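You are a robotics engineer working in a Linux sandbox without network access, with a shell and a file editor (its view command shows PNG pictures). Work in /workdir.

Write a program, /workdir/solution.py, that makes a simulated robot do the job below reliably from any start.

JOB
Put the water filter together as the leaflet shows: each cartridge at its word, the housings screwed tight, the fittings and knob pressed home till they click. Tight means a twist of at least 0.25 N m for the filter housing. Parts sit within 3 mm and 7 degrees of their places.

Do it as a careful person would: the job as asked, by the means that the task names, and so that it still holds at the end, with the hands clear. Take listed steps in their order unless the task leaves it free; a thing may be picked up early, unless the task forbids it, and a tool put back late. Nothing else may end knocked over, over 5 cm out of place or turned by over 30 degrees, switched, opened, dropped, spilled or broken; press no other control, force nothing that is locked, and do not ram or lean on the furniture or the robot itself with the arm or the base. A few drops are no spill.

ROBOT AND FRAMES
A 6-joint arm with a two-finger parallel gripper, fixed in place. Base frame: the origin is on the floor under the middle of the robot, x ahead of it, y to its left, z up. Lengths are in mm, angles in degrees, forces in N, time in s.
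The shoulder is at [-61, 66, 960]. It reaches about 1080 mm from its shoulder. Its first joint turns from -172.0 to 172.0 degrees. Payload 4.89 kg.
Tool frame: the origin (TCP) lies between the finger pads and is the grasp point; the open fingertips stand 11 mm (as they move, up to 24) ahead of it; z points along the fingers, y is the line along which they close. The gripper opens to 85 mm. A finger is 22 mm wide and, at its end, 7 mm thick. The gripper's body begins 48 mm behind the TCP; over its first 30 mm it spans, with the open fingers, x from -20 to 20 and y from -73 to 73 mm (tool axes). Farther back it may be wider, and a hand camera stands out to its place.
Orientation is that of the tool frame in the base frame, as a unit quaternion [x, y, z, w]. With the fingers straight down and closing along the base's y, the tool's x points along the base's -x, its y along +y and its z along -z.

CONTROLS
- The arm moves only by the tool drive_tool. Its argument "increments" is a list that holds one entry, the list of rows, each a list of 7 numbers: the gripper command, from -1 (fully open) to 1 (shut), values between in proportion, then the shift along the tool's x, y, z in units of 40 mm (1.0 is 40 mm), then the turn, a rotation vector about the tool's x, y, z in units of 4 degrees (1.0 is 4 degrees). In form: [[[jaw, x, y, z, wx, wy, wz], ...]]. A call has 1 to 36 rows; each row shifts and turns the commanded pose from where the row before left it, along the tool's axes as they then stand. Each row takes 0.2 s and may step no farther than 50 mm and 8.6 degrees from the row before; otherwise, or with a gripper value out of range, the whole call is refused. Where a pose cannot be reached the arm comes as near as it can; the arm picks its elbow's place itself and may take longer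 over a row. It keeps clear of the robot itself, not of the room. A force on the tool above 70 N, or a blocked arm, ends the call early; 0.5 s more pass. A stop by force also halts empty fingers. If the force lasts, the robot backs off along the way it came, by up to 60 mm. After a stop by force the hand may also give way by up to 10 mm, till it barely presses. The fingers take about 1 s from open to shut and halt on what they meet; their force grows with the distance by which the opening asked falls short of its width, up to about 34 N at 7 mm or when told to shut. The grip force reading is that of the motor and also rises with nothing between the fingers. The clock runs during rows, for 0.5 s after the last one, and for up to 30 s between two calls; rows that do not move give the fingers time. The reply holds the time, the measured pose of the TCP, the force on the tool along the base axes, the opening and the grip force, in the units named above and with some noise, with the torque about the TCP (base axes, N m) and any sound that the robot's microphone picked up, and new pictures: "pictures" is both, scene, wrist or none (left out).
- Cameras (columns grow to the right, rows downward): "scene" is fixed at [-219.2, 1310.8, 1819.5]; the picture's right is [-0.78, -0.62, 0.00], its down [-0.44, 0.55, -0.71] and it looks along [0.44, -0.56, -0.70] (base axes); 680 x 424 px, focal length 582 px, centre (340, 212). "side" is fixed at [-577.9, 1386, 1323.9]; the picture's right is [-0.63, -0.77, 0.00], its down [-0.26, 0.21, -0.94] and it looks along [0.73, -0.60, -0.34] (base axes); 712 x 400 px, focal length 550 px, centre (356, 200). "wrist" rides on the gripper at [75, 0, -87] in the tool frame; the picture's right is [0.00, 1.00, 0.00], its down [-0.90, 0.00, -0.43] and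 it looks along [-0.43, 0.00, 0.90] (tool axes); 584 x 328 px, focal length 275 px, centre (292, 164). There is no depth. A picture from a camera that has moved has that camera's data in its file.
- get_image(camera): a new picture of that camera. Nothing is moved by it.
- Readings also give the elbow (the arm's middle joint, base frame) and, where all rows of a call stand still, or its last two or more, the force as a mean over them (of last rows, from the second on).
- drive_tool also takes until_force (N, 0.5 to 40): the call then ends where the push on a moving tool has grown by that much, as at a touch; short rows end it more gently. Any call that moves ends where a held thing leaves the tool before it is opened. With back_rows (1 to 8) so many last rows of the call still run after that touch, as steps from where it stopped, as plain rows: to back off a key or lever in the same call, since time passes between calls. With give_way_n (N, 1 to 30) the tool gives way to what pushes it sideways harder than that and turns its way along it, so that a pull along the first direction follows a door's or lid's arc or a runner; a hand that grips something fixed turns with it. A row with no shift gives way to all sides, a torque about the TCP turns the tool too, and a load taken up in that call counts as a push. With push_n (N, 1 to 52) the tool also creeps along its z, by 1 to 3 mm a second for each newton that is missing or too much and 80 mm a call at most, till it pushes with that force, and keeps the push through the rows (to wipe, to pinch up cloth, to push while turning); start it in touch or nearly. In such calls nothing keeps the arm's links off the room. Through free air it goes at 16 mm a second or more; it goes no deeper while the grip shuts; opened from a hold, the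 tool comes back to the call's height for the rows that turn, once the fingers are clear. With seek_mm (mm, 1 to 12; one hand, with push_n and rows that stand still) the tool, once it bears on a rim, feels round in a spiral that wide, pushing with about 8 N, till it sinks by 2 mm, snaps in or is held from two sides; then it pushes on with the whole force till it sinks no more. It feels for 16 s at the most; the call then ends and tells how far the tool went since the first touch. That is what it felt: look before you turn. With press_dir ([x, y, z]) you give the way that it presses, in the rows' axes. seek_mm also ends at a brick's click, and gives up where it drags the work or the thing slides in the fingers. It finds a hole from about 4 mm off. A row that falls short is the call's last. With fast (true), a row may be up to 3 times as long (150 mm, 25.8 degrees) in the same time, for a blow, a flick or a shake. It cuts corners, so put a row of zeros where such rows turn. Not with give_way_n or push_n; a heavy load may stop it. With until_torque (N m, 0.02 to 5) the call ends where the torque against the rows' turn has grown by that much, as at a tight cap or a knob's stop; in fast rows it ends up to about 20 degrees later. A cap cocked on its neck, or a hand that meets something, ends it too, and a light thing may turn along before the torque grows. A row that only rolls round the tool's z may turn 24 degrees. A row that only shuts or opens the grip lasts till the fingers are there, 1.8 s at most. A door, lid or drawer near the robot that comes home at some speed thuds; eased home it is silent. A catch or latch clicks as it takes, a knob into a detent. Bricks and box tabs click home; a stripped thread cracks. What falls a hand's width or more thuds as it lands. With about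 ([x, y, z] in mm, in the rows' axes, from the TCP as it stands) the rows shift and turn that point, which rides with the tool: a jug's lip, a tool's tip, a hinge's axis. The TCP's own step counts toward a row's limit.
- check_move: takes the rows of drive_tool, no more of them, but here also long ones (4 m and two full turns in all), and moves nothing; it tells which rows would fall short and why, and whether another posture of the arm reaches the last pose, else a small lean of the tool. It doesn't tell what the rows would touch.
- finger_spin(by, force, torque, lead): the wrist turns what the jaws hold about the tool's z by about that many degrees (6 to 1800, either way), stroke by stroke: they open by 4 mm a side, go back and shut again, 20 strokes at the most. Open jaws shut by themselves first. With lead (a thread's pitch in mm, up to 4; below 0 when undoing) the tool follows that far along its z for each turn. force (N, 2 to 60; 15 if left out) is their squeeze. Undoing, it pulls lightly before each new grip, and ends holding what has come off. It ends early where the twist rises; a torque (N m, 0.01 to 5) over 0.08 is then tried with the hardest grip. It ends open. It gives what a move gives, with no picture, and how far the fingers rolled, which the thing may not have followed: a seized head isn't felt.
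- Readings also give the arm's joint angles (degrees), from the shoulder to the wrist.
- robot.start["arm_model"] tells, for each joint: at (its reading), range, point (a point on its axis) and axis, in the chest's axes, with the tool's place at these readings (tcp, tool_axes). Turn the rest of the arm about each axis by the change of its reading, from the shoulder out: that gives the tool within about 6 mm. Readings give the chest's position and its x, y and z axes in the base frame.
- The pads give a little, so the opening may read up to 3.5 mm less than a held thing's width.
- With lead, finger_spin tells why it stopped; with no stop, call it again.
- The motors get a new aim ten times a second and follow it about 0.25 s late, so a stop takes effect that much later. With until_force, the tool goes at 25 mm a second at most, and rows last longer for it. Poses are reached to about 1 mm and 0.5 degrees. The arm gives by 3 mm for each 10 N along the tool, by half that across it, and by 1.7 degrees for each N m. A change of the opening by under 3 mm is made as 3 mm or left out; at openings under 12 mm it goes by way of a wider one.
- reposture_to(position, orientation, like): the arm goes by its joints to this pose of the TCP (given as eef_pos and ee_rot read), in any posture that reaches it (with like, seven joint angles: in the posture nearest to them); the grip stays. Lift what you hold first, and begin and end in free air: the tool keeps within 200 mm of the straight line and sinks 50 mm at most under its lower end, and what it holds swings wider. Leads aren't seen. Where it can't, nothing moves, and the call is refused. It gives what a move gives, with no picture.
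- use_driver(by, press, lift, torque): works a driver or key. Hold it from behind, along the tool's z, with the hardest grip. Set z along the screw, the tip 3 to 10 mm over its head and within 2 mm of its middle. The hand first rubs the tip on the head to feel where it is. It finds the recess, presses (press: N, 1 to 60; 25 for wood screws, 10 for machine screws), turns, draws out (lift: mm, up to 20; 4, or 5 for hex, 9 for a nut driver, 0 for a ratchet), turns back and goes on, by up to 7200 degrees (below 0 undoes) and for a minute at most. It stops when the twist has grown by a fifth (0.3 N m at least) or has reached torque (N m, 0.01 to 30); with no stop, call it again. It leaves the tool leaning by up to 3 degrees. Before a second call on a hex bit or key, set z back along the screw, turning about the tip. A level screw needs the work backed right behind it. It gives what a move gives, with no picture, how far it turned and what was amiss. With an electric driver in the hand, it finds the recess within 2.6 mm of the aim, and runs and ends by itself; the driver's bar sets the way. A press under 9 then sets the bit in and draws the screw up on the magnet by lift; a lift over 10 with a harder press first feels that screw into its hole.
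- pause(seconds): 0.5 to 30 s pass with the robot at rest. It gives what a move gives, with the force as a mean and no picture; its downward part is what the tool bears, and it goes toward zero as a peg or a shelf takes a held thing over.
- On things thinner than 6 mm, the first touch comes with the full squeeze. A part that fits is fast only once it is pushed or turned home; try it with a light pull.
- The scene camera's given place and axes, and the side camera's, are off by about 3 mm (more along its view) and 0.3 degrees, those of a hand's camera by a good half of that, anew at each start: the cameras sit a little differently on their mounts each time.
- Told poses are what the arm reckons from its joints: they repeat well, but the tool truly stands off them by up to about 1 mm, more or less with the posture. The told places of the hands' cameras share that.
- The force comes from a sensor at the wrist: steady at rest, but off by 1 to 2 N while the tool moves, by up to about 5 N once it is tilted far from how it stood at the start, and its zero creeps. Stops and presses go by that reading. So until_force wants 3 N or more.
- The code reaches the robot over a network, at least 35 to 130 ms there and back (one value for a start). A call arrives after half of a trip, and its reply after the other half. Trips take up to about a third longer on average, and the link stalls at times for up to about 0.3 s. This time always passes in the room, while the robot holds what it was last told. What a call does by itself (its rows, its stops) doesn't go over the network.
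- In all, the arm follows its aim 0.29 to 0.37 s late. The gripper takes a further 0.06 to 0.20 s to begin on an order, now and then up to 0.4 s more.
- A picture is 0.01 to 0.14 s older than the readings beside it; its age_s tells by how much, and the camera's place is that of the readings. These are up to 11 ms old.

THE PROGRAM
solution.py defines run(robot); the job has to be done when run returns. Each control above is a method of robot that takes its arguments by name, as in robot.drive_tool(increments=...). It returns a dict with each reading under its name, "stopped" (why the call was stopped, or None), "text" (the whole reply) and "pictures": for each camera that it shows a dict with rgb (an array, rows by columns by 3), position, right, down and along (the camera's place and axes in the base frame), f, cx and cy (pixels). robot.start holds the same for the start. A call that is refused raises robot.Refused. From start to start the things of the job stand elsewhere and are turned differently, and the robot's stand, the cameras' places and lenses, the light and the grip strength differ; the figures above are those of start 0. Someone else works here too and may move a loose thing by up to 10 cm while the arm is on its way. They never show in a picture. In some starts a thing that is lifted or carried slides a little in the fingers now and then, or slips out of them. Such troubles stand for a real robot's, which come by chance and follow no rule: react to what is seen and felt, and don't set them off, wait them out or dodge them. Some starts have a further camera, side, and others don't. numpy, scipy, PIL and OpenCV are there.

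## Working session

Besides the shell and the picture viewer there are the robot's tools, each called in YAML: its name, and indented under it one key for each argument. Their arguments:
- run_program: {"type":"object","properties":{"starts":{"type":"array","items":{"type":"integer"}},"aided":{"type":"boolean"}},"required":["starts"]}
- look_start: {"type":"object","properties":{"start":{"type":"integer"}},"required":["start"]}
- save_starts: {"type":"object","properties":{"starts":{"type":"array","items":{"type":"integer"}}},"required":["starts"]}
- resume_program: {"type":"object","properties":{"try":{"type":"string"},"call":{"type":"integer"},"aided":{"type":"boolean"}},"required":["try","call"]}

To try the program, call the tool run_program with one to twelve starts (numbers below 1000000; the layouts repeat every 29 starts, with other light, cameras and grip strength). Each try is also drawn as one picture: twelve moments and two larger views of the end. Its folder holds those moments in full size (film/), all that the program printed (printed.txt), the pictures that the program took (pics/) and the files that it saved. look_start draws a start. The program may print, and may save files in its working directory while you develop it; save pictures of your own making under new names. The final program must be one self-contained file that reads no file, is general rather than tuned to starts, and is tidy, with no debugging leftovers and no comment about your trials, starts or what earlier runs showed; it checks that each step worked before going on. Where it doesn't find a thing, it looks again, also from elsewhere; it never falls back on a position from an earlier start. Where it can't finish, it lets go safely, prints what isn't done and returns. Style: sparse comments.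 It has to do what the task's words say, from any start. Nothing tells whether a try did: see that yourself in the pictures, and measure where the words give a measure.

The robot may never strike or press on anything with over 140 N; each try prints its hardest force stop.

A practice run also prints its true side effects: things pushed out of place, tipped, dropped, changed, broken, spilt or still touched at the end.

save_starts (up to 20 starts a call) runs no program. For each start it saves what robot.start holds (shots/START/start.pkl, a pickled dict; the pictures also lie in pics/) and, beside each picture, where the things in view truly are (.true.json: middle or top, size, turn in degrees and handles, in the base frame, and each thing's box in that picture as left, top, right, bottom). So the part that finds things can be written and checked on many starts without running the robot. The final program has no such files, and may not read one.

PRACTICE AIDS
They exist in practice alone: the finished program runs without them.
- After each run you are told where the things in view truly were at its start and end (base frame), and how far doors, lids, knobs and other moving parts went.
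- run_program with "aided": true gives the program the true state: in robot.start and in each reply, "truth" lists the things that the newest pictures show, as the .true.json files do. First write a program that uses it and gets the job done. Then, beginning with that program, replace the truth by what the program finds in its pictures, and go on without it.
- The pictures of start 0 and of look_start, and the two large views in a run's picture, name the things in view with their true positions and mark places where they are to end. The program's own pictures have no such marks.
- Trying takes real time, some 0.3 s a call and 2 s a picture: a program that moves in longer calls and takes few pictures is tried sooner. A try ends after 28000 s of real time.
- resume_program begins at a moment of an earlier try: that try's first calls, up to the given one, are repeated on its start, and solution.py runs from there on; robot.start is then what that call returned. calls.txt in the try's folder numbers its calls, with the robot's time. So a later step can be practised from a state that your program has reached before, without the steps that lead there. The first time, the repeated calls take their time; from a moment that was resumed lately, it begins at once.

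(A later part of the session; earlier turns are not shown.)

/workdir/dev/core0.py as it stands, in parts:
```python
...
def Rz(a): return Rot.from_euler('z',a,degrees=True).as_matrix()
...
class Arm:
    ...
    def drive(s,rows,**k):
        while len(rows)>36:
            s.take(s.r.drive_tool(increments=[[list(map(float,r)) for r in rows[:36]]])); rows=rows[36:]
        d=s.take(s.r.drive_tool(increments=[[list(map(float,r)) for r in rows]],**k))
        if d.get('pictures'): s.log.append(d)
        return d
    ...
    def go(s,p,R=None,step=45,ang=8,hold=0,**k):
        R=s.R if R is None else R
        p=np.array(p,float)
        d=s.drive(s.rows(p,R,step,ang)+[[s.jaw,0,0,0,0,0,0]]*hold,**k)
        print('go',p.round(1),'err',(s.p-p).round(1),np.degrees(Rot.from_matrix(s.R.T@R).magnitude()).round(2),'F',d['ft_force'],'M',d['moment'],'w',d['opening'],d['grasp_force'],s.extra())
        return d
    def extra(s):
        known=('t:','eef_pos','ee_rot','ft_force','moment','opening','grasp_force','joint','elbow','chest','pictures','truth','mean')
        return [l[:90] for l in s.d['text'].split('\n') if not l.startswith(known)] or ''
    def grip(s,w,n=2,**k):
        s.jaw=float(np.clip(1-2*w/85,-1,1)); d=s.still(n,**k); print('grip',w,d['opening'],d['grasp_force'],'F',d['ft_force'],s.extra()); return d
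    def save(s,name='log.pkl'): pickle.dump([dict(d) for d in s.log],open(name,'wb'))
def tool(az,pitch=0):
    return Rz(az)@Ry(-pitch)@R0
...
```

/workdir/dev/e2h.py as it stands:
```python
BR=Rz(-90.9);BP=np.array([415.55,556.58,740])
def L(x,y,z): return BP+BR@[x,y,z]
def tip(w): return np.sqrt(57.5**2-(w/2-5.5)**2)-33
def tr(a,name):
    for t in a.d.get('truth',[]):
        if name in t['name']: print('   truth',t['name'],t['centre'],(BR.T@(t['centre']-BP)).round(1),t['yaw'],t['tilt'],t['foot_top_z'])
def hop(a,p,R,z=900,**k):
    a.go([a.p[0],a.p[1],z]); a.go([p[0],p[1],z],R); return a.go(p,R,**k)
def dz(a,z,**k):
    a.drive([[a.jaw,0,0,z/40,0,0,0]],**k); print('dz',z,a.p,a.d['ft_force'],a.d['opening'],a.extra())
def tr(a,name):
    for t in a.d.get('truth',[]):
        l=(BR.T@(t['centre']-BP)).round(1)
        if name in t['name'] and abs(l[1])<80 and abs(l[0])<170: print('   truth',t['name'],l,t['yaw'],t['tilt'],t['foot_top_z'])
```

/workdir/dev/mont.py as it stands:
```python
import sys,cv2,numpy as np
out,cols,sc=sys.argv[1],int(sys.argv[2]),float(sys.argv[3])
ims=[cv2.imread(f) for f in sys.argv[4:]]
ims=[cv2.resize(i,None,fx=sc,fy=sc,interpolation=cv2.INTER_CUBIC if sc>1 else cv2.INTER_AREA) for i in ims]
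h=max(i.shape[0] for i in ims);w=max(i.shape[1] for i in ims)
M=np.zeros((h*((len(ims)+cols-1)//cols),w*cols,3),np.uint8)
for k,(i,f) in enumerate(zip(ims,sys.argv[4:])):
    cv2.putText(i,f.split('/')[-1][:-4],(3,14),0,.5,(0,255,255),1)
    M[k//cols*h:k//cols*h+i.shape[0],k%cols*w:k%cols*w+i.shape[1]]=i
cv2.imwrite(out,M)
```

```bash
cd /workdir && cut -c1-150 runs/009_start0/printed.txt | tail -26; echo ----; cut -c1-150 runs/008_start0/printed.txt | head -48; grep -a -A14 'truth link' runs/007_start0/printed.txt | cut -c1-170 | head -20
```

```text
dz -3 [372.4 459.1 812.9] [0.1, 0.5, -0.3] 25.9 
go [372.4 459.1 808.9] err [ 0.   0.2 -0.2] 0.0 F [0.5, 0.2, -0.1] M [-0.03, 0.08, 0.03] w 25.9 34.0 
grip 45 44.8 0.0 F [0.6, 0.1, -0.2] 
go [372.3 459.3 868.8] err [0.2 0.2 0.4] 0.11 F [0.0, 0.0, -0.4] M [0.0, 0.03, -0.01] w 44.8 0.1 
grip 55 54.7 0.1 F [-0.2, -0.1, -0.5] 
go [372.5 459.5 860. ] err [0.2 0.1 0. ] 0.0 F [-0.1, -0.3, 0.2] M [0.05, 0.0, 0.02] w 54.7 0.1 
go [544.6 645.5 860. ] err [-0.3 -0.2 -1.1] 0.41 F [-0.2, -0.5, -0.4] M [0.05, -0.04, 0.0] w 54.7 0.1 
go [544.6 645.5 785.3] err [ 0.3  0.3 -0.3] 0.23 F [0.5, -0.1, 0.0] M [0.02, 0.08, 0.01] w 54.7 0.1 
grip 0 33.3 33.7 F [0.3, -0.2, -0.1] 
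go [544.8 645.8 860. ] err [ 0.  -0.1  0.1] 0.16 F [-0.5, -0.5, -0.7] M [0.06, -0.05, 0.0] w 33.3 33.4 
go [373.6 557.2 860. ] err [0.  0.1 0.1] 0.25 F [0.1, -0.4, -0.3] M [0.06, 0.04, 0.02] w 33.3 33.9 
go [373.6 557.2 829.3] err [ 0.3  0.2 -0.1] 0.47 F [0.1, -0.1, 0.0] M [0.0, 0.03, 0.02] w 33.3 33.2 
go [373.6 557.2 805.3] err [0.3 0.2 9. ] 0.26 F [0.2, -0.3, 0.1] M [0.06, 0.04, 0.02] w 33.3 33.4 ['stopped in row 10: the force on the tool changed b
dz 2.5 [373.9 557.5 814.2] [-0.3, -1.0, 4.3] 33.3 
dz 2.5 [374.  557.5 814. ] [-1.4, -2.7, 11.4] 33.3 
dz 2.5 [374.  557.5 814. ] [-2.2, -3.5, 16.0] 33.3 
dz 2.5 [373.9 556.9 812.9] [-3.4, -6.3, 21.4] 33.3 ['heard: snap']
dz 2.5 [373.9 556.9 812.9] [-4.0, -6.0, 25.0] 33.3 
dz -12 [373.8 556.8 812.9] [0.6, -0.2, -2.5] 33.3 
dz -3 [373.7 557.  812.9] [2.9, -1.2, -9.6] 33.3 
dz -3 [373.9 557.  815. ] [1.7, -0.4, -11.5] 33.3 
go [373.9 557.  811. ] err [-0.9  0.2  3. ] 0.6 F [-1.5, -2.3, -6.3] M [-0.02, -0.04, -0.01] w 33.3 33.7 
grip 55 55.0 0.1 F [-0.1, -0.2, 0.2] 
go [372.7 557.4 874.1] err [ 1.1 -0.3  1.8] 0.72 F [0.3, 0.2, -0.1] M [-0.02, 0.06, -0.01] w 55.0 0.0 
   truth pressure gauge [  0.2 -42.6  46. ] 11.0 0 [768.0, 803.0]
time 164.24105048179626 107.3
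----
dz 20 [373.1 502.8 804.6] [0.3, 0.2, 0.3] 41.9 
dz 2 [372.9 503.  804.6] [-0.2, -0.9, 5.0] 41.9 
dz 2 [373.  503.  804.6] [-1.1, -1.9, 9.9] 41.9 
dz 2 [373.  503.1 804.5] [-1.8, -2.9, 14.2] 41.9 
dz 2 [373.4 503.2 804.4] [-2.1, -3.4, 18.8] 41.9 
dz 2 [373.8 503.3 803.8] [-3.4, -3.6, 22.0] 41.9 
dz 2 [373.8 503.4 802.3] [-1.6, -2.1, 21.3] 41.9 
dz 2 [373.8 503.4 802.2] [-3.0, -2.7, 25.0] 41.9 
dz 2 [373.8 503.5 802.1] [-3.8, -3.7, 29.5] 41.9 
   truth link tube [550.0, 570.0, 763.0] [-15.5 134.2  23. ] 7.0 0 [740.0, 786.0]
   truth link tube [374.0, 503.0, 791.0] [ 54.2 -40.7  51. ] -91.0 1 [768.0, 814.0]
dz -10 [373.8 503.4 802.2] [0.8, 0.7, 6.3] 41.9 
dz -2 [373.6 503.2 802.2] [0.6, 0.5, 4.3] 41.9 
dz -2 [373.5 503.1 802.3] [-0.3, -0.2, 0.1] 41.9 
dz -2 [373.5 503.1 804.3] [0.2, 0.5, 0.2] 41.9 
dz -2 [373.6 503.1 806.2] [0.5, 0.3, -0.6] 41.9 
dz -2 [373.5 503.1 808.2] [-0.1, 0.0, -0.2] 41.9 
   truth link tube [550.0, 570.0, 763.0] [-15.5 134.2  23. ] 7.0 0 [740.0, 786.0]
   truth link tube [373.0, 503.0, 797.0] [ 54.2 -41.7  57. ] -91.0 1 [774.0, 821.0]
grip 56 56.3 0.0 F [0.1, -0.4, -0.2] 
go [373.5 503.1 868.1] err [-0.4 -0.2  0.8] 0.0 F [-0.4, -0.8, 0.1] M [0.11, -0.03, -0.01] w 56.3 0.0 
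grip 0 0.0 27.2 F [0.6, -0.1, -0.1] 
go [372.7 503.2 840.3] err [ 0.6 -0.  -0.2] 0.24 F [0.2, 0.1, -0.1] M [-0.02, 0.05, 0.0] w 0.0 26.9 
dz 2 [373.3 503.2 838.2] [0.0, -0.2, 0.3] 0.0 
dz 2 [373.3 503.2 836. ] [0.3, 0.1, 0.3] 0.0 
dz 2 [373.4 503.2 835.5] [0.0, -0.6, 3.6] 0.0 
dz 2 [373.7 503.2 835.5] [-0.6, -1.5, 6.7] 0.0 
dz 2 [373.5 503.  835.4] [-0.9, -3.1, 14.0] 0.0 
dz 2 [374.2 503.  835.3] [-0.7, -3.3, 15.9] 0.0 
dz 2 [373.8 503.  835.2] [-0.7, -4.8, 20.7] 0.0 
dz 2 [373.7 503.  835.1] [-1.2, -5.7, 25.2] 0.0 
dz 2 [374.1 503.  835.1] [-1.7, -6.8, 29.7] 0.0 
dz 2 [374.6 503.  835. ] [-1.5, -7.4, 33.8] 0.0 
   truth link tube [550.0, 570.0, 763.0] [-15.5 134.2  23. ] 7.0 0 [740.0, 786.0]
   truth link tube [374.0, 503.0, 791.0] [ 54.2 -40.7  51. ] -91.0 2 [768.0, 814.0]
dz -40 [373.3 503.1 859.7] [-0.3, -0.6, 0.2] 0.0 
grip 56 56.3 0.0 F [-0.5, -0.2, 0.1] 
go [372.7 503.2 804.5] err [-0.5  0.7  0.6] 0.24 F [-0.4, 0.1, -0.1] M [-0.01, -0.05, 0.03] w 56.3 0.0 
grip 0 41.9 33.5 F [-0.1, -0.6, -0.1] 
dz -2 [372.2 503.4 806.6] [-0.3, -0.2, 0.4] 41.9 
dz -2 [372.1 503.5 808.4] [-0.3, 0.0, 0.1] 41.9 
dz -2 [372.3 503.3 810.6] [0.0, -0.5, -0.2] 41.9 
dz -2 [372.3 503.5 812.4] [0.5, 0.1, -0.2] 41.9 
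   truth link tube [550.0, 570.0, 763.0] [-15.5 134.2  23. ] 7.0 0 [740.0, 786.0]
   truth link tube [373.0, 503.0, 799.0] [ 54.2 -41.7  59. ] -91.0 0 [776.0, 822.0]
dz 2 [372.2 503.4 810.2] [0.1, 0.0, 0.0] 41.9 
dz 2 [372.4 503.5 808.2] [-0.1, -0.1, 0.3] 41.9 
dz 2 [372.3 503.6 807.1] [-0.1, -0.2, 0.3] 41.9 
   truth link tube [550.0, 570.0, 763.0] [-15.5 134.2  23. ] 7.0 0 [740.0, 786.0]
   truth link tube [373.0, 502.0, 791.0] [ 55.2 -41.7  51. ] -91.0 0 [768.0, 814.0]
dz -6 [373.5 502.9 804.6] [0.1, 0.2, 0.4] 41.9 
dz -1.5 [373.8 502.9 806.4] [0.0, 0.4, 0.0] 41.9 
dz -1.5 [373.5 503.1 807.2] [0.2, -0.3, -0.4] 41.9 
dz -1.5 [373.6 503.  809.3] [0.1, -0.3, -0.2] 41.9 
dz -1.5 [373.6 503.1 810.4] [0.4, -0.5, -0.2] 41.9 
dz -1.5 [373.5 502.9 812.5] [-0.3, -0.7, -0.2] 41.9 
   truth link tube [550.0, 570.0, 763.0] [-15.5 134.2  23. ] 7.0 0 [740.0, 786.0]
   truth link tube [373.0, 502.0, 799.0] [ 55.2 -41.7  59. ] -91.0 0 [776.0, 822.0]
dz 2 [373.4 503.2 810.2] [-0.4, 0.1, -0.2] 41.9 
dz 2 [373.5 502.9 808.2] [-0.5, -0.4, 0.2] 41.9 
dz 2 [373.3 503.2 806.2] [0.1, 0.3, 0.1] 41.9 
dz 2 [373.6 502.9 804.7] [0.2, -0.1, 2.2] 41.9 
dz 2 [373.6 502.9 804.7] [-0.4, -0.7, 5.9] 41.9 
grip 56 56.3 0.0 F [0.5, 0.0, 0.1] 
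go [373.5 502.8 864.7] err [-0.1  0.3 -1.7] 0.16 F [0.3, -0.4, -0.1] M [0.06, 0.06, -0.01] w 56.3 0.1 
grip 70 70.4 0.0 F [0.6, -0.5, -0.2] 
go [373.4 503.2 900. ] err [ 0.1 -0.2  0. ] 0.11 F [-0.1, -0.3, 0.1] M [0.04, 0.01, 0.01] w 70.4 0.0 
go [282.7 648.2 900. ] err [-1.3 -0.1 -1. ] 0.42 F [-0.5, -1.1, -0.2] M [0.17, -0.05, 0.02] w 70.4 0.0 
```

```bash
cd /workdir && cat > dev/e8h.py <<'E'
def F4(R=np.eye(3),p=(0,0,0)):
    T=np.eye(4);T[:3,:3]=R;T[:3,3]=p;return T
def eul(p,*e): return F4(Rot.from_euler('ZYX',e,degrees=True).as_matrix(),p)
BT=F4(BR,BP)
def goT(a,T,up=0,**k): return a.go(T[:3,3]+[0,0,up],T[:3,:3],**k)
def hopT(a,T,z=930,up=0,**k): return hop(a,T[:3,3]+[0,0,up],T[:3,:3],z=z,**k)
def wz(a,z,**k):
    a.drive([[a.jaw,*(a.R.T@[0,0,z]/40),0,0,0]],**k); print('wz',z,a.p,a.d['ft_force'],a.d['moment'],a.d['opening'],a.extra());return 'snap' in a.d['text']
def press(a,n,step=2.5):
    for i in range(n):
        if wz(a,-step): break
    wz(a,step*(i+1));return 'snap' in a.d['text']
def pull(a):
    wz(a,2);wz(a,2);wz(a,-4)
def tiltgrasp(T,al,zc,w,r,off=0,flip=1):
    zp=T[:3,2];d=np.array([0,0,-1.]);c,s=np.cos(np.radians(al)),np.sin(np.radians(al))
    z=-zp*c+d*s;x=-zp*s-d*c;y=np.cross(z,x)
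    c1=T[:3,3]+zp*zc+T[:3,0]*off;c1[2]=741.5
    return F4(np.column_stack([x*flip,y*flip,z]),c1+11*x-tip(w)*z)
def topgrasp(T,p,closing,w,tipz):
    y=T[:3,:3]@closing;y[2]=0;y/=np.linalg.norm(y);z=np.array([0,0,-1.])
    if np.cross(y,z)@[1,1,0]>0: y=-y
    q=T[:3,3]+T[:3,:3]@p;q[2]=tipz+tip(w)
    return F4(np.column_stack([np.cross(y,z),y,z]),q)
Arm.extra=lambda s:[l[:70] for l in s.d['text'].split('\n') if not l.startswith(('t:','eef_pos','ee_rot','ft_force','moment','opening','grasp_force','joint','elbow','chest','pictures','truth','mean','stops so'))] or ''
E
cat > dev/e8.py <<'E'
def run(robot):
    a=Arm(robot);R=tool(-.9);a.jaw=-1
    a.grip(56,1);hop(a,[549.9,570.2,740+14+tip(41)],tool(7+90),z=950);a.grip(0,1)
    hop(a,L(-54,-42,48+14+tip(41)),R,z=950,pictures='wrist');tr(a,'link')
    a.go(L(-54,-42,20+14+tip(41)),R,step=2,until_force=5,pictures='wrist');tr(a,'link')
    press(a,5);pull(a)
    a.grip(56,1);a.go(a.p+[0,0,50]);a.grip(0,1);a.go(L(-54,-42,76+24.3),R);a.go(L(-54,-42,66+24.3),R,step=2,until_force=5)
    press(a,8);a.go(a.p+[0,0,20],pictures='wrist');tr(a,'link')
    a.grip(56,1);a.go(L(-54,-42,28+14+tip(41)),R);a.grip(0,1);pull(a);a.grip(56,1)
    print('KNOB')
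    hop(a,[220.6,452,740+4+tip(26)],R,z=900);a.grip(0,1)
    hop(a,L(98,-42,44+4+tip(26)),R,z=900,pictures='wrist')
    a.go(L(98,-42,20+4+tip(26)),R,step=2,until_force=5)
    press(a,9);pull(a);a.grip(45,1);a.go(a.p+[0,0,60],pictures='wrist')
    print('STOPPER')
    T=eul((544.19,516.94,747.64),-126.64,0,-90);G=topgrasp(T,[0,0,20],[1,0,0],15,742)
    a.grip(35,1);hopT(a,G,950);a.grip(0,1)
    T2=eul((330,740,747.9),90,0,-90);hopT(a,T2@np.linalg.inv(T)@G,950);a.grip(35,1);a.go(a.p+[0,0,80],pictures='wrist')
    G=tiltgrasp(T2,45,24,15,7.6);goT(a,G,60);goT(a,G,pictures='wrist');a.grip(0,1,pictures='wrist');g=np.linalg.inv(T2)@G
    c=[BT@F4(Rz(y),(-100,-42,28))@g for y in range(0,360,90)];P=max(c,key=lambda P:P[:3,2]@BR[:,1])
    hopT(a,P,880,up=20,pictures='wrist');tr(a,'stopper');goT(a,P,-6,step=2,until_force=4,pictures='wrist');tr(a,'stopper')
    press(a,5);pull(a);a.grip(28,1);a.go(a.p+[0,0,60],pictures='wrist');tr(a,'stopper')
    a.grip(0,1);goT(a,F4(R,L(-100,-42,100+24.3)));goT(a,F4(R,L(-100,-42,62+24.3)));goT(a,F4(R,L(-100,-42,50+24.3)),step=2,until_force=4);press(a,5);a.go(a.p+[0,0,60],pictures='wrist');tr(a,'stopper')
    a.save()
E
cat dev/core0.py dev/e2h.py dev/e8h.py dev/e8.py > solution.py
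```

```text
(no output)
```

resume_program:
  try: "010_start0"
  call: 92
  aided: true

```text
start 0: the program ran to its end; ended at 271 s after 100 calls; force stops 0; side effects: none; picture: runs/013_start0/film.png
truly, at the start (base frame, mm): filter base middle [416.0, 556.0, 767.0], turned -91.0 degrees; housing seal middle [283.0, 648.0, 755.0], turned -90.0 degrees; silt cartridge middle [501.0, 748.0, 783.0], turned -12.0 degrees; housing seal middle [283.0, 560.0, 755.0], turned -90.0 degrees; carbon cartridge middle [259.0, 729.0, 783.0], turned 12.0 degrees; housing seal middle [283.0, 472.0, 755.0], turned -90.0 degrees; mineral cartridge middle [425.0, 746.0, 783.0], turned -101.0 degrees; link tube middle [550.0, 570.0, 763.0], turned 7.0 degrees; link tube middle [546.0, 442.0, 763.0], turned -20.0 degrees; filter housing middle [280.0, 848.0, 768.0], turned 126.0 degrees; filter housing middle [406.0, 868.0, 768.0], turned -74.0 degrees; filter housing middle [537.0, 866.0, 768.0], turned 50.0 degrees; inlet elbow middle [560.0, 162.0, 748.0], turned 125.0 degrees; drain stopper middle [555.0, 509.0, 748.0], turned 143.0 degrees; pressure gauge middle [545.0, 645.0, 758.0], turned 11.0 degrees; filter spout middle [331.0, 311.0, 749.0], turned -128.0 degrees
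truly, at the end (base frame, mm): filter base middle [416.0, 556.0, 767.0], turned -91.0 degrees; housing seal middle [286.0, 648.0, 755.0], turned -105.0 degrees; silt cartridge middle [449.0, 642.0, 811.0], turned -11.0 degrees; housing seal middle [449.0, 556.0, 771.0], turned -90.0 degrees; carbon cartridge middle [448.0, 556.0, 811.0], turned 13.0 degrees; housing seal middle [447.0, 469.0, 771.0], turned -89.0 degrees; mineral cartridge middle [447.0, 470.0, 811.0], turned -101.0 degrees; link tube middle [375.0, 611.0, 791.0], turned -91.0 degrees; link tube middle [546.0, 442.0, 763.0], turned -20.0 degrees; filter housing middle [448.0, 556.0, 829.0], turned -178.0 degrees; filter housing middle [406.0, 868.0, 768.0], turned -74.0 degrees; filter housing middle [537.0, 866.0, 768.0], turned 50.0 degrees; inlet elbow middle [560.0, 162.0, 748.0], turned 125.0 degrees; drain stopper middle [375.0, 657.0, 782.0], turned 148.0 degrees; pressure gauge middle [545.0, 645.0, 758.0], turned 11.0 degrees; filter spout middle [331.0, 311.0, 749.0], turned -128.0 degrees
2, -0.7] 
go [296.1 739.1 880. ] err [0.9 0.5 0.7] 0.16 F [0.2, 0.8, -0.6] M [-0.14, -0.02, -0.06] w 16.0 33.5 
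go [356.5 657.5 880. ] err [ 0.  -0.6 -0.5] 0.35 F [0.3, 0.8, -1.0] M [-0.18, -0.02, -0.04] w 16.0 33.5 
go [356.5 657.5 821.5] err [-0.3  0.5 -0.2] 0.59 F [0.7, 0.7, -0.3] M [-0.13, 0.08, -0.01] w 16.0 33.7 
   truth drain stopper [-100.8  -43.1   61. ] 149.0 1 [786.0, 815.0]
go [356.5 657.5 795.5] err [ 0.3 -0.5 16.2] 0.21 F [0.3, 0.8, -1.2] M [-0.16, -0.06, -0.04] w 15.7 33.7 ['stopped in row 8: the force on the tool changed by as much as was aske']
   truth drain stopper [-99.8 -42.1  51. ] 148.0 2 [777.0, 805.0]
wz -2.5 [356.4 657.4 810. ] [1.4, -1.6, 0.0] [-0.28, -0.06, -0.13] 15.7 
wz -2.5 [356.5 657.2 806.6] [1.4, 0.5, -0.6] [-0.2, 0.06, -0.07] 15.7 
wz -2.5 [356.6 657.5 804.7] [2.4, -1.4, 0.6] [-0.28, 0.02, -0.1] 15.7 
wz -2.5 [356.4 657.3 803.8] [1.2, -0.1, 4.6] [-0.26, 0.02, -0.1] 15.7 
wz -2.5 [356.4 657.4 803.7] [0.4, -0.9, 9.0] [-0.28, -0.02, -0.11] 15.7 
wz 12.5 [356.5 657.4 811.7] [0.5, 0.7, -1.4] [-0.18, -0.05, -0.06] 15.7 
wz 2 [356.7 657.5 814. ] [0.7, 1.7, -1.4] [-0.22, -0.06, -0.12] 15.7 
wz 2 [356.6 657.2 815.8] [0.5, 0.6, -0.7] [-0.12, 0.01, -0.03] 15.7 
wz -4 [356.4 657.4 812. ] [0.9, 0.9, -0.3] [-0.16, 0.07, -0.03] 15.7 
grip 28 27.5 0.0 F [0.6, 1.1, 0.0] 
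go [356.4 657.4 872. ] err [ 0.2 -0.2 -0.9] 0.16 F [1.1, 0.9, -0.4] M [-0.17, 0.08, -0.05] w 27.5 0.0 
   truth drain stopper [-99.8 -41.1  43. ] 147.0 0 [769.0, 797.0]
grip 0 0.0 28.0 F [0.7, 0.7, -1.1] 
go [375.1 657.2 864.3] err [-0.1  0.5 -0.1] 0.43 F [0.1, 0.0, -0.1] M [0.01, 0.03, 0.0] w 0.0 27.4 
go [375.1 657.2 826.3] err [-0.2 -0.5  0. ] 0.21 F [0.0, 0.4, 0.8] M [-0.04, 0.01, 0.0] w 0.0 27.2 
go [375.1 657.2 814.3] err [-0.   0.1  6.8] 0.51 F [-0.8, -0.3, 1.0] M [0.06, -0.1, 0.0] w 0.0 24.3 ['stopped in row 6: the force on the tool changed by as much as was aske']
wz -2.5 [375.1 657.4 821. ] [-1.1, -0.8, 4.5] [0.04, -0.09, 0.0] 0.0 
wz -2.5 [375.2 657.6 820.8] [-1.9, -2.1, 10.7] [-0.01, -0.02, 0.0] 0.0 
wz -2.5 [375.2 657.7 820.7] [-2.3, -3.1, 14.6] [-0.05, 0.06, 0.01] 0.0 
wz -2.5 [375.1 658.  820.6] [-2.1, -2.8, 20.1] [-0.05, -0.03, 0.01] 0.0 
wz -2.5 [375.1 658.1 819.6] [-2.2, -3.4, 22.7] [-0.12, 0.01, 0.03] 0.0 ['heard: snap']
wz 12.5 [374.7 657.2 820.4] [0.2, -0.3, 0.7] [0.06, 0.04, 0.02] 0.0 
go [374.7 657.2 880.4] err [0.3 0.3 0.5] 0.16 F [-0.4, -0.4, 0.1] M [0.05, -0.07, 0.0] w 0.0 27.3 
   truth drain stopper [-99.8 -42.1  42. ] 148.0 0 [768.0, 796.0]
```

```bash
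cd /workdir && grep -av '^go.*w [0-9.]* [0-9.]* $' runs/013_start0/printed.txt | cut -c1-130
```

```text
grip 56 56.3 0.0 F [0.1, -0.1, 0.1] 
grip 0 41.9 33.5 F [-0.1, -0.5, 0.3] 
   truth link tube [-53.8 -42.4  71. ] -90.0 0 [788.0, 835.0]
go [374.4 611.2 796.5] err [ 1.1  0.2 16.8] 0.36 F [2.4, -2.4, -0.4] M [0.01, -0.05, -0.02] w 41.9 33.2 ['stopped in row 8: the fo
   truth link tube [-53.8 -41.4  60. ] -90.0 0 [777.0, 823.0]
wz -2.5 [375.5 611.2 811.8] [3.5, -1.8, 0.6] [0.02, -0.06, -0.02] 41.9 
wz -2.5 [375.6 611.5 809.1] [1.7, -3.1, 1.3] [0.02, -0.09, 0.0] 41.9 
wz -2.5 [375.5 611.4 806.7] [2.5, -1.9, 0.9] [-0.04, -0.15, -0.03] 41.9 
wz -2.5 [375.6 611.3 804.1] [2.2, -3.1, 1.1] [-0.01, 0.0, 0.0] 41.9 
wz -2.5 [375.5 611.3 804.1] [2.6, -2.9, 5.9] [-0.04, -0.03, -0.01] 41.9 
wz 12.5 [375.2 611.1 812.7] [3.8, -1.4, -1.3] [0.01, -0.06, -0.05] 41.9 
wz 2 [374.8 612.  815. ] [-0.1, 0.1, -0.3] [0.0, -0.01, 0.01] 41.9 
wz 2 [375.  611.9 817.3] [-0.3, 0.6, -0.5] [-0.08, -0.04, 0.0] 41.9 
wz -4 [375.  611.7 814.2] [0.0, 0.0, 0.9] [-0.01, -0.04, 0.02] 41.9 
grip 56 56.3 0.1 F [-0.1, 0.0, 0.2] 
grip 0 0.0 26.0 F [-0.2, -0.3, -0.3] 
go [374.4 611.2 830.3] err [ 0.2 -0.3  5.3] 0.15 F [0.2, -0.8, -0.1] M [0.09, 0.02, 0.02] w 0.0 26.3 ['stopped in row 6: the force
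wz -2.5 [374.7 610.9 835.5] [-0.4, -1.7, 4.2] [0.1, -0.01, 0.01] 0.0 
wz -2.5 [375.3 611.1 835.4] [-0.8, -3.3, 10.2] [0.08, -0.02, 0.01] 0.0 
wz -2.5 [375.5 611.6 835.5] [-0.8, -4.9, 14.4] [0.02, -0.01, 0.01] 0.0 
wz -2.5 [375.2 611.5 835.4] [-0.7, -5.3, 20.9] [-0.06, 0.05, 0.04] 0.0 
wz -2.5 [375.5 611.1 835.2] [-1.0, -5.9, 24.3] [0.06, 0.09, 0.0] 0.0 
wz -2.5 [375.5 611.1 835.2] [-1.8, -8.0, 30.7] [0.01, 0.03, 0.0] 0.0 
wz -2.5 [375.6 611.1 835.1] [-2.2, -8.5, 35.5] [-0.09, 0.07, 0.0] 0.0 
wz -2.5 [375.8 611.2 835.1] [-3.0, -10.1, 41.6] [-0.04, 0.11, 0.0] 0.0 
wz 20.0 [374.4 611.4 835.7] [-0.4, -0.2, 1.2] [0.03, -0.05, 0.02] 0.0 
   truth link tube [-53.8 -41.4  51. ] -92.0 0 [768.0, 814.0]
grip 56 56.3 0.1 F [0.4, 0.0, 0.0] 
grip 0 41.9 33.1 F [1.4, -2.6, 1.1] 
wz 2 [374.7 611.5 806.5] [1.9, -2.1, -0.7] [-0.04, -0.01, 0.04] 41.9 
wz 2 [374.8 611.5 807.7] [1.7, -2.4, 0.1] [-0.02, -0.04, 0.03] 41.9 
wz -4 [375.  611.4 805.1] [0.1, -0.6, 0.1] [0.01, -0.06, 0.02] 41.9 
grip 56 56.3 0.1 F [-0.2, -0.2, -0.4] 
KNOB
grip 0 25.9 33.7 F [0.0, -0.8, 0.4] 
go [372.  459.3 788. ] err [ 0.3  0.  10.1] 0.47 F [-0.1, -0.5, 0.2] M [0.06, 0.0, 0.03] w 25.9 34.4 ['stopped in row 10: the forc
wz -2.5 [372.3 459.3 798. ] [-0.9, -1.6, 4.8] [0.12, -0.02, 0.03] 25.9 
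wz -2.5 [372.3 459.3 797.9] [-2.3, -3.4, 12.0] [0.21, -0.01, 0.03] 25.9 
wz -2.5 [372.3 459.3 797.9] [-2.7, -4.7, 16.8] [0.25, 0.07, 0.06] 25.9 
wz -2.5 [372.3 459.2 797.8] [-4.1, -5.8, 24.4] [0.23, 0.07, 0.05] 25.9 
wz -2.5 [372.3 459.2 797.8] [-5.0, -7.0, 29.5] [0.26, 0.09, 0.05] 25.9 
wz -2.5 [372.3 459.1 797.7] [-6.5, -9.1, 37.1] [0.37, 0.1, 0.07] 25.9 
wz -2.5 [372.2 459.  797.5] [-6.9, -10.7, 41.9] [0.57, 0.15, 0.1] 25.9 ['heard: snap']
wz 17.5 [372.3 459.4 797.9] [-0.8, -1.0, 3.7] [0.09, -0.03, 0.01] 25.9 ['heard: pop']
wz 2 [372.1 459.3 799.5] [-0.2, -0.2, 0.3] [0.03, -0.02, 0.0] 25.9 
wz 2 [372.4 459.5 801.9] [-0.3, -0.6, -0.1] [0.1, -0.03, 0.0] 25.9 
wz -4 [372.5 459.6 798.3] [0.2, -0.2, 1.8] [0.05, 0.03, 0.02] 25.9 
grip 45 45.4 0.1 F [0.2, -0.6, -2.9] 
STOPPER
grip 35 34.9 0.0 F [0.1, 0.0, 0.1] 
grip 0 16.0 34.0 F [0.2, -0.1, 0.4] 
grip 35 35.2 0.0 F [-0.3, 0.1, 0.3] 
grip 0 16.0 33.7 F [1.1, 1.2, -0.7] 
   truth drain stopper [-100.8  -43.1   61. ] 149.0 1 [786.0, 815.0]
go [356.5 657.5 795.5] err [ 0.3 -0.5 16.2] 0.21 F [0.3, 0.8, -1.2] M [-0.16, -0.06, -0.04] w 15.7 33.7 ['stopped in row 8: the fo
   truth drain stopper [-99.8 -42.1  51. ] 148.0 2 [777.0, 805.0]
wz -2.5 [356.4 657.4 810. ] [1.4, -1.6, 0.0] [-0.28, -0.06, -0.13] 15.7 
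wz -2.5 [356.5 657.2 806.6] [1.4, 0.5, -0.6] [-0.2, 0.06, -0.07] 15.7 
wz -2.5 [356.6 657.5 804.7] [2.4, -1.4, 0.6] [-0.28, 0.02, -0.1] 15.7 
wz -2.5 [356.4 657.3 803.8] [1.2, -0.1, 4.6] [-0.26, 0.02, -0.1] 15.7 
wz -2.5 [356.4 657.4 803.7] [0.4, -0.9, 9.0] [-0.28, -0.02, -0.11] 15.7 
wz 12.5 [356.5 657.4 811.7] [0.5, 0.7, -1.4] [-0.18, -0.05, -0.06] 15.7 
wz 2 [356.7 657.5 814. ] [0.7, 1.7, -1.4] [-0.22, -0.06, -0.12] 15.7 
wz 2 [356.6 657.2 815.8] [0.5, 0.6, -0.7] [-0.12, 0.01, -0.03] 15.7 
wz -4 [356.4 657.4 812. ] [0.9, 0.9, -0.3] [-0.16, 0.07, -0.03] 15.7 
grip 28 27.5 0.0 F [0.6, 1.1, 0.0] 
   truth drain stopper [-99.8 -41.1  43. ] 147.0 0 [769.0, 797.0]
grip 0 0.0 28.0 F [0.7, 0.7, -1.1] 
go [375.1 657.2 814.3] err [-0.   0.1  6.8] 0.51 F [-0.8, -0.3, 1.0] M [0.06, -0.1, 0.0] w 0.0 24.3 ['stopped in row 6: the force 
wz -2.5 [375.1 657.4 821. ] [-1.1, -0.8, 4.5] [0.04, -0.09, 0.0] 0.0 
wz -2.5 [375.2 657.6 820.8] [-1.9, -2.1, 10.7] [-0.01, -0.02, 0.0] 0.0 
wz -2.5 [375.2 657.7 820.7] [-2.3, -3.1, 14.6] [-0.05, 0.06, 0.01] 0.0 
wz -2.5 [375.1 658.  820.6] [-2.1, -2.8, 20.1] [-0.05, -0.03, 0.01] 0.0 
wz -2.5 [375.1 658.1 819.6] [-2.2, -3.4, 22.7] [-0.12, 0.01, 0.03] 0.0 ['heard: snap']
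wz 12.5 [374.7 657.2 820.4] [0.2, -0.3, 0.7] [0.06, 0.04, 0.02] 0.0 
   truth drain stopper [-99.8 -42.1  42. ] 148.0 0 [768.0, 796.0]
```

```bash
cd /workdir && ls runs/013_start0/pics/*.png runs/004_start0/pics/*.png | xargs -n1 basename | tr '\n' ' '; rm -f dev/m1.png; f=(runs/013_start0/pics/*.png); python3 dev/mont.py dev/m1.png 3 0.9 ${f[1]} ${f[2]} ${f[3]} ${f[4]} ${f[7]} ${f[9]} ${f[10]} ${f[11]}
```

```text
000_scene.png 000_side.png 000_wrist.png 001_wrist.png 002_wrist.png 003_wrist.png 005_wrist.png 006_wrist.png 007_wrist.png 008_wrist.png 011_wrist.png 012_wrist.png 013_wrist.png 015_wrist.png 016_wrist.png 017_wrist.png 118_scene.png 118_wrist.png 127_wrist.png 128_wrist.png 155_wrist.png 171_wrist.png 186_wrist.png 198_wrist.png 200_wrist.png 201_wrist.png 205_wrist.png 206_wrist.png 217_wrist.png 229_wrist.png 
```

View /workdir/dev/m1.png

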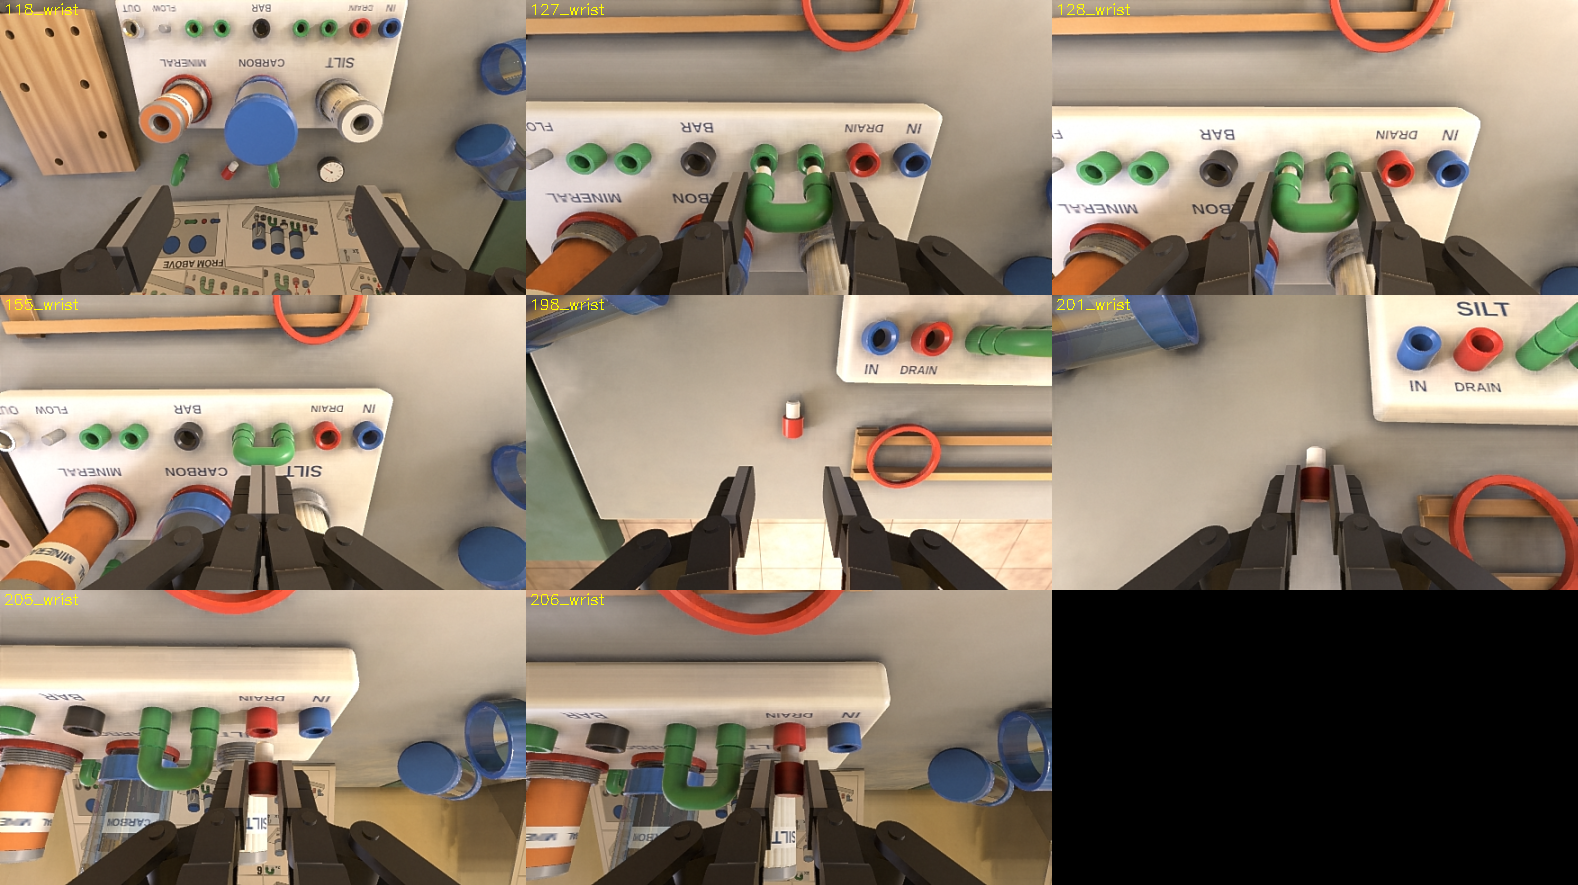

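```bash
cd /workdir && rm -f dev/m1.png dev/m2.png; python3 dev/mont.py dev/m1.png 3 0.9 runs/013_start0/pics/{171,186,229}_wrist.png; python3 dev/mont.py dev/m2.png 5 0.5 runs/004_start0/pics/0{01,02,03,05,06,07,08,11,12,13,15,16,17}_wrist.png
```

```text
(no output)
```

View /workdir/dev/m1.png

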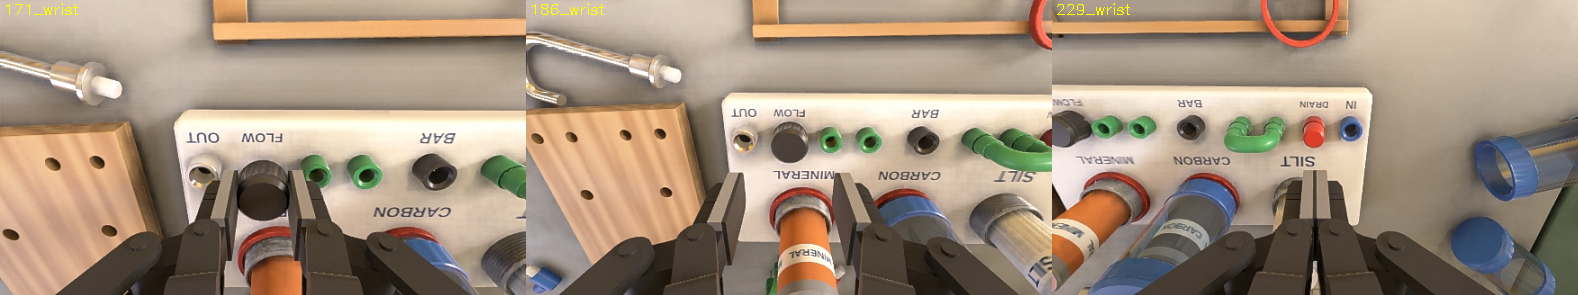

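View /workdir/dev/m2.png

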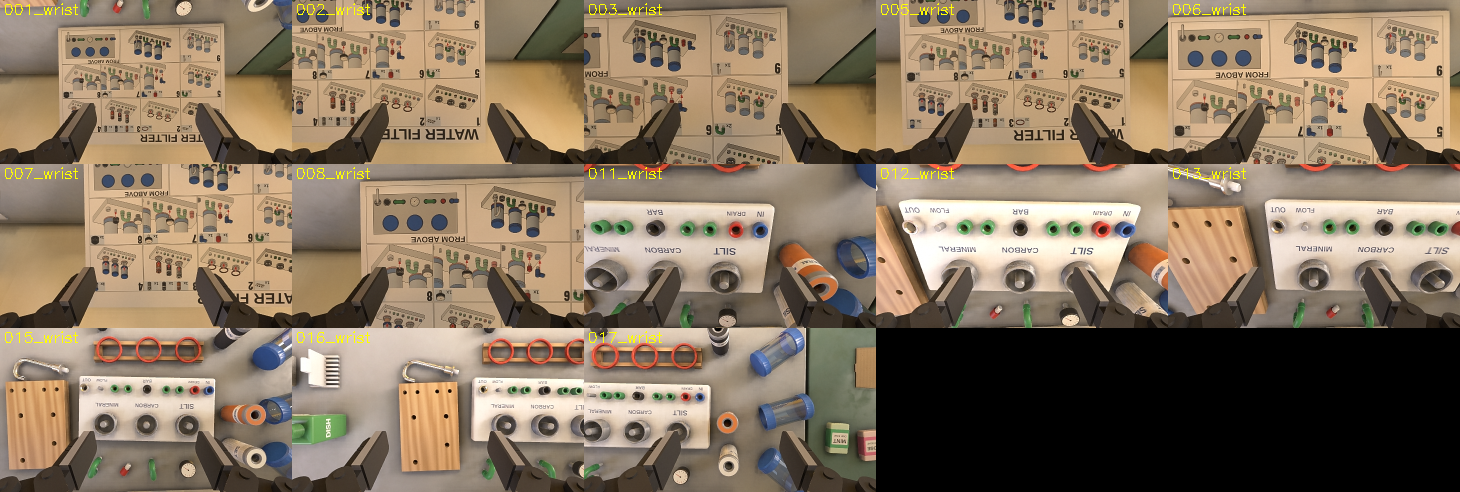

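```bash
cd /workdir && rm -f dev/m1.png; python3 -c "
import cv2,numpy as np
a=cv2.imread('runs/004_start0/pics/003_wrist.png')[::-1,::-1][20:310,170:560]
b=cv2.imread('runs/004_start0/pics/008_wrist.png')[::-1,::-1][20:310,70:460]
cv2.imwrite('dev/m1.png',cv2.resize(np.hstack([a,b]),None,fx=2,fy=2,interpolation=cv2.INTER_CUBIC))"
```

```text
(no output)
```

View /workdir/dev/m1.png

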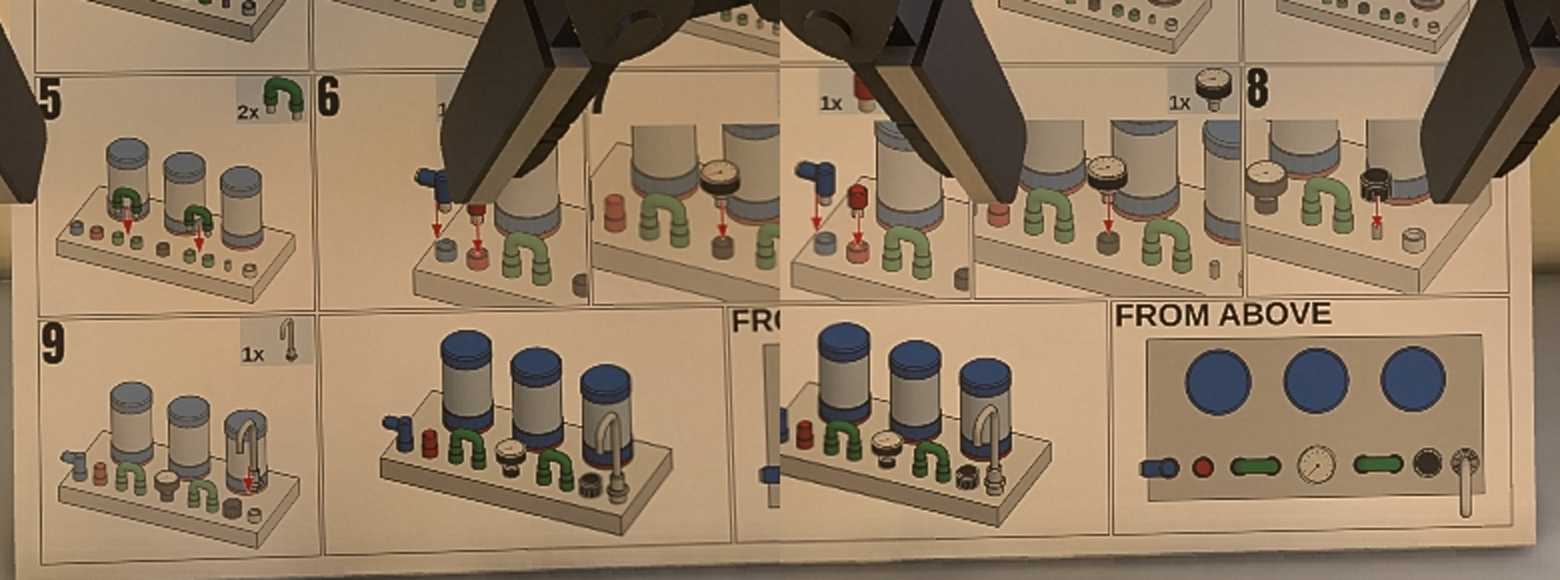

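```bash
cd /workdir && cat > dev/e9.py <<'E'
def tap(a,x,y,z,n,R):
    a.go(a.p+[0,0,50]);a.grip(0,1);a.go(L(x,y,z+8+24.3),R);a.go(L(x,y,z-6+24.3),R,step=2,until_force=4)
    press(a,n);a.go(a.p+[0,0,20],pictures='wrist')
def linkin(a,x,R):
    hop(a,L(x,-42,48+14+tip(41)),R,z=950)
    a.go(L(x,-42,31+14+tip(41)),R,step=2);a.go(L(x,-42,20+14+tip(41)),R,step=2,until_force=5);tr(a,'link')
    press(a,4);pull(a)
def run(robot):
    a=Arm(robot);R=tool(-.9);a.jaw=-1
    a.grip(56,1);hop(a,[549.9,570.2,740+14+tip(41)],tool(7-90),z=950);a.grip(0,1)
    linkin(a,-54,R);linkin(a,54,R);a.grip(56,1)
    hop(a,[545.6,442.3,740+14+tip(41)],tool(-20-90),z=950);a.grip(0,1)
    linkin(a,-54,R);a.grip(56,1)
    print('KNOB')
    hop(a,[220.6,452,740+8+tip(26)],R,z=900);a.grip(0,1)
    hop(a,L(98,-42,44+8+tip(26)),R,z=900,pictures='wrist')
    a.go(L(98,-42,20+8+tip(26)),R,step=2,until_force=5);a.grip(34,1);tap(a,98,-42,46,7,R)
    a.grip(34,1);a.go(L(98,-42,28+8+tip(26)),R);a.grip(0,1);pull(a);a.grip(34,1)
    print('ELBOW')
    T=eul((539.99,158.52,747.9),125.66,0,90);G=topgrasp(T,[-8.5,0,28],[0,0,1],16,742)
    G=topgrasp(T,[-8.5,0,26],[1,0,0],33,742)
    a.grip(50,1);hopT(a,G,950);a.grip(0,1)
    T2=eul((320,740,748.2),-90,0,90);hopT(a,T2@np.linalg.inv(T)@G,950);a.grip(50,1);a.go(a.p+[0,0,80],pictures='wrist')
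    G=tiltgrasp(T2,45,32,33,8,off=-8.5);goT(a,G,60);goT(a,G,pictures='wrist');a.grip(0,1,pictures='wrist');g=np.linalg.inv(T2)@G
    c=[BT@F4(Rz(y),(-130,-42,28))@g for y in range(0,360,90)];P=max(c,key=lambda P:P[:3,2]@BR[:,1])
    hopT(a,P,880,up=20,pictures='wrist');tr(a,'elbow');goT(a,P,4,step=2);goT(a,P,-6,step=2,until_force=4,pictures='wrist');tr(a,'elbow')
    press(a,6);pull(a);a.grip(45,1);a.go(a.p+[0,0,60],pictures='wrist');tr(a,'elbow')
    print('SPOUT')
    T=eul((329.45,377.19,752),-15.83,-6.45,93.14);G=topgrasp(T,[0,0,50],[1,0,0],9,742)
    a.grip(30,1);hopT(a,G,950,pictures='wrist');a.grip(0,1,pictures='wrist')
    T2=eul((350,760,752.5),-90,-6.45,93.14);hopT(a,T2@np.linalg.inv(T)@G,950);a.grip(30,1);a.go(a.p+[0,0,80],pictures='wrist')
    G=tiltgrasp(T2,45,45,16,8);goT(a,G,60);goT(a,G,pictures='wrist');a.grip(0,1,pictures='wrist');g=np.linalg.inv(T2)@G
    c=[BT@F4(Rz(y),(130,-42,28))@g for y in range(0,360,90)];P=max(c,key=lambda P:P[:3,2]@BR[:,1])
    hopT(a,P,940,up=20,pictures='wrist');tr(a,'spout');goT(a,P,4,step=2,until_force=8);goT(a,P,-6,step=2,until_force=4,pictures='wrist');tr(a,'spout')
    a.grip(30,1);a.go(a.p-70*a.R[:,2],pictures='both');tr(a,'spout');print('T',a.d['t'])
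    a.save()
E
cat dev/core0.py dev/e2h.py dev/e8h.py dev/e9.py > solution.py
```

```text
(no output)
```

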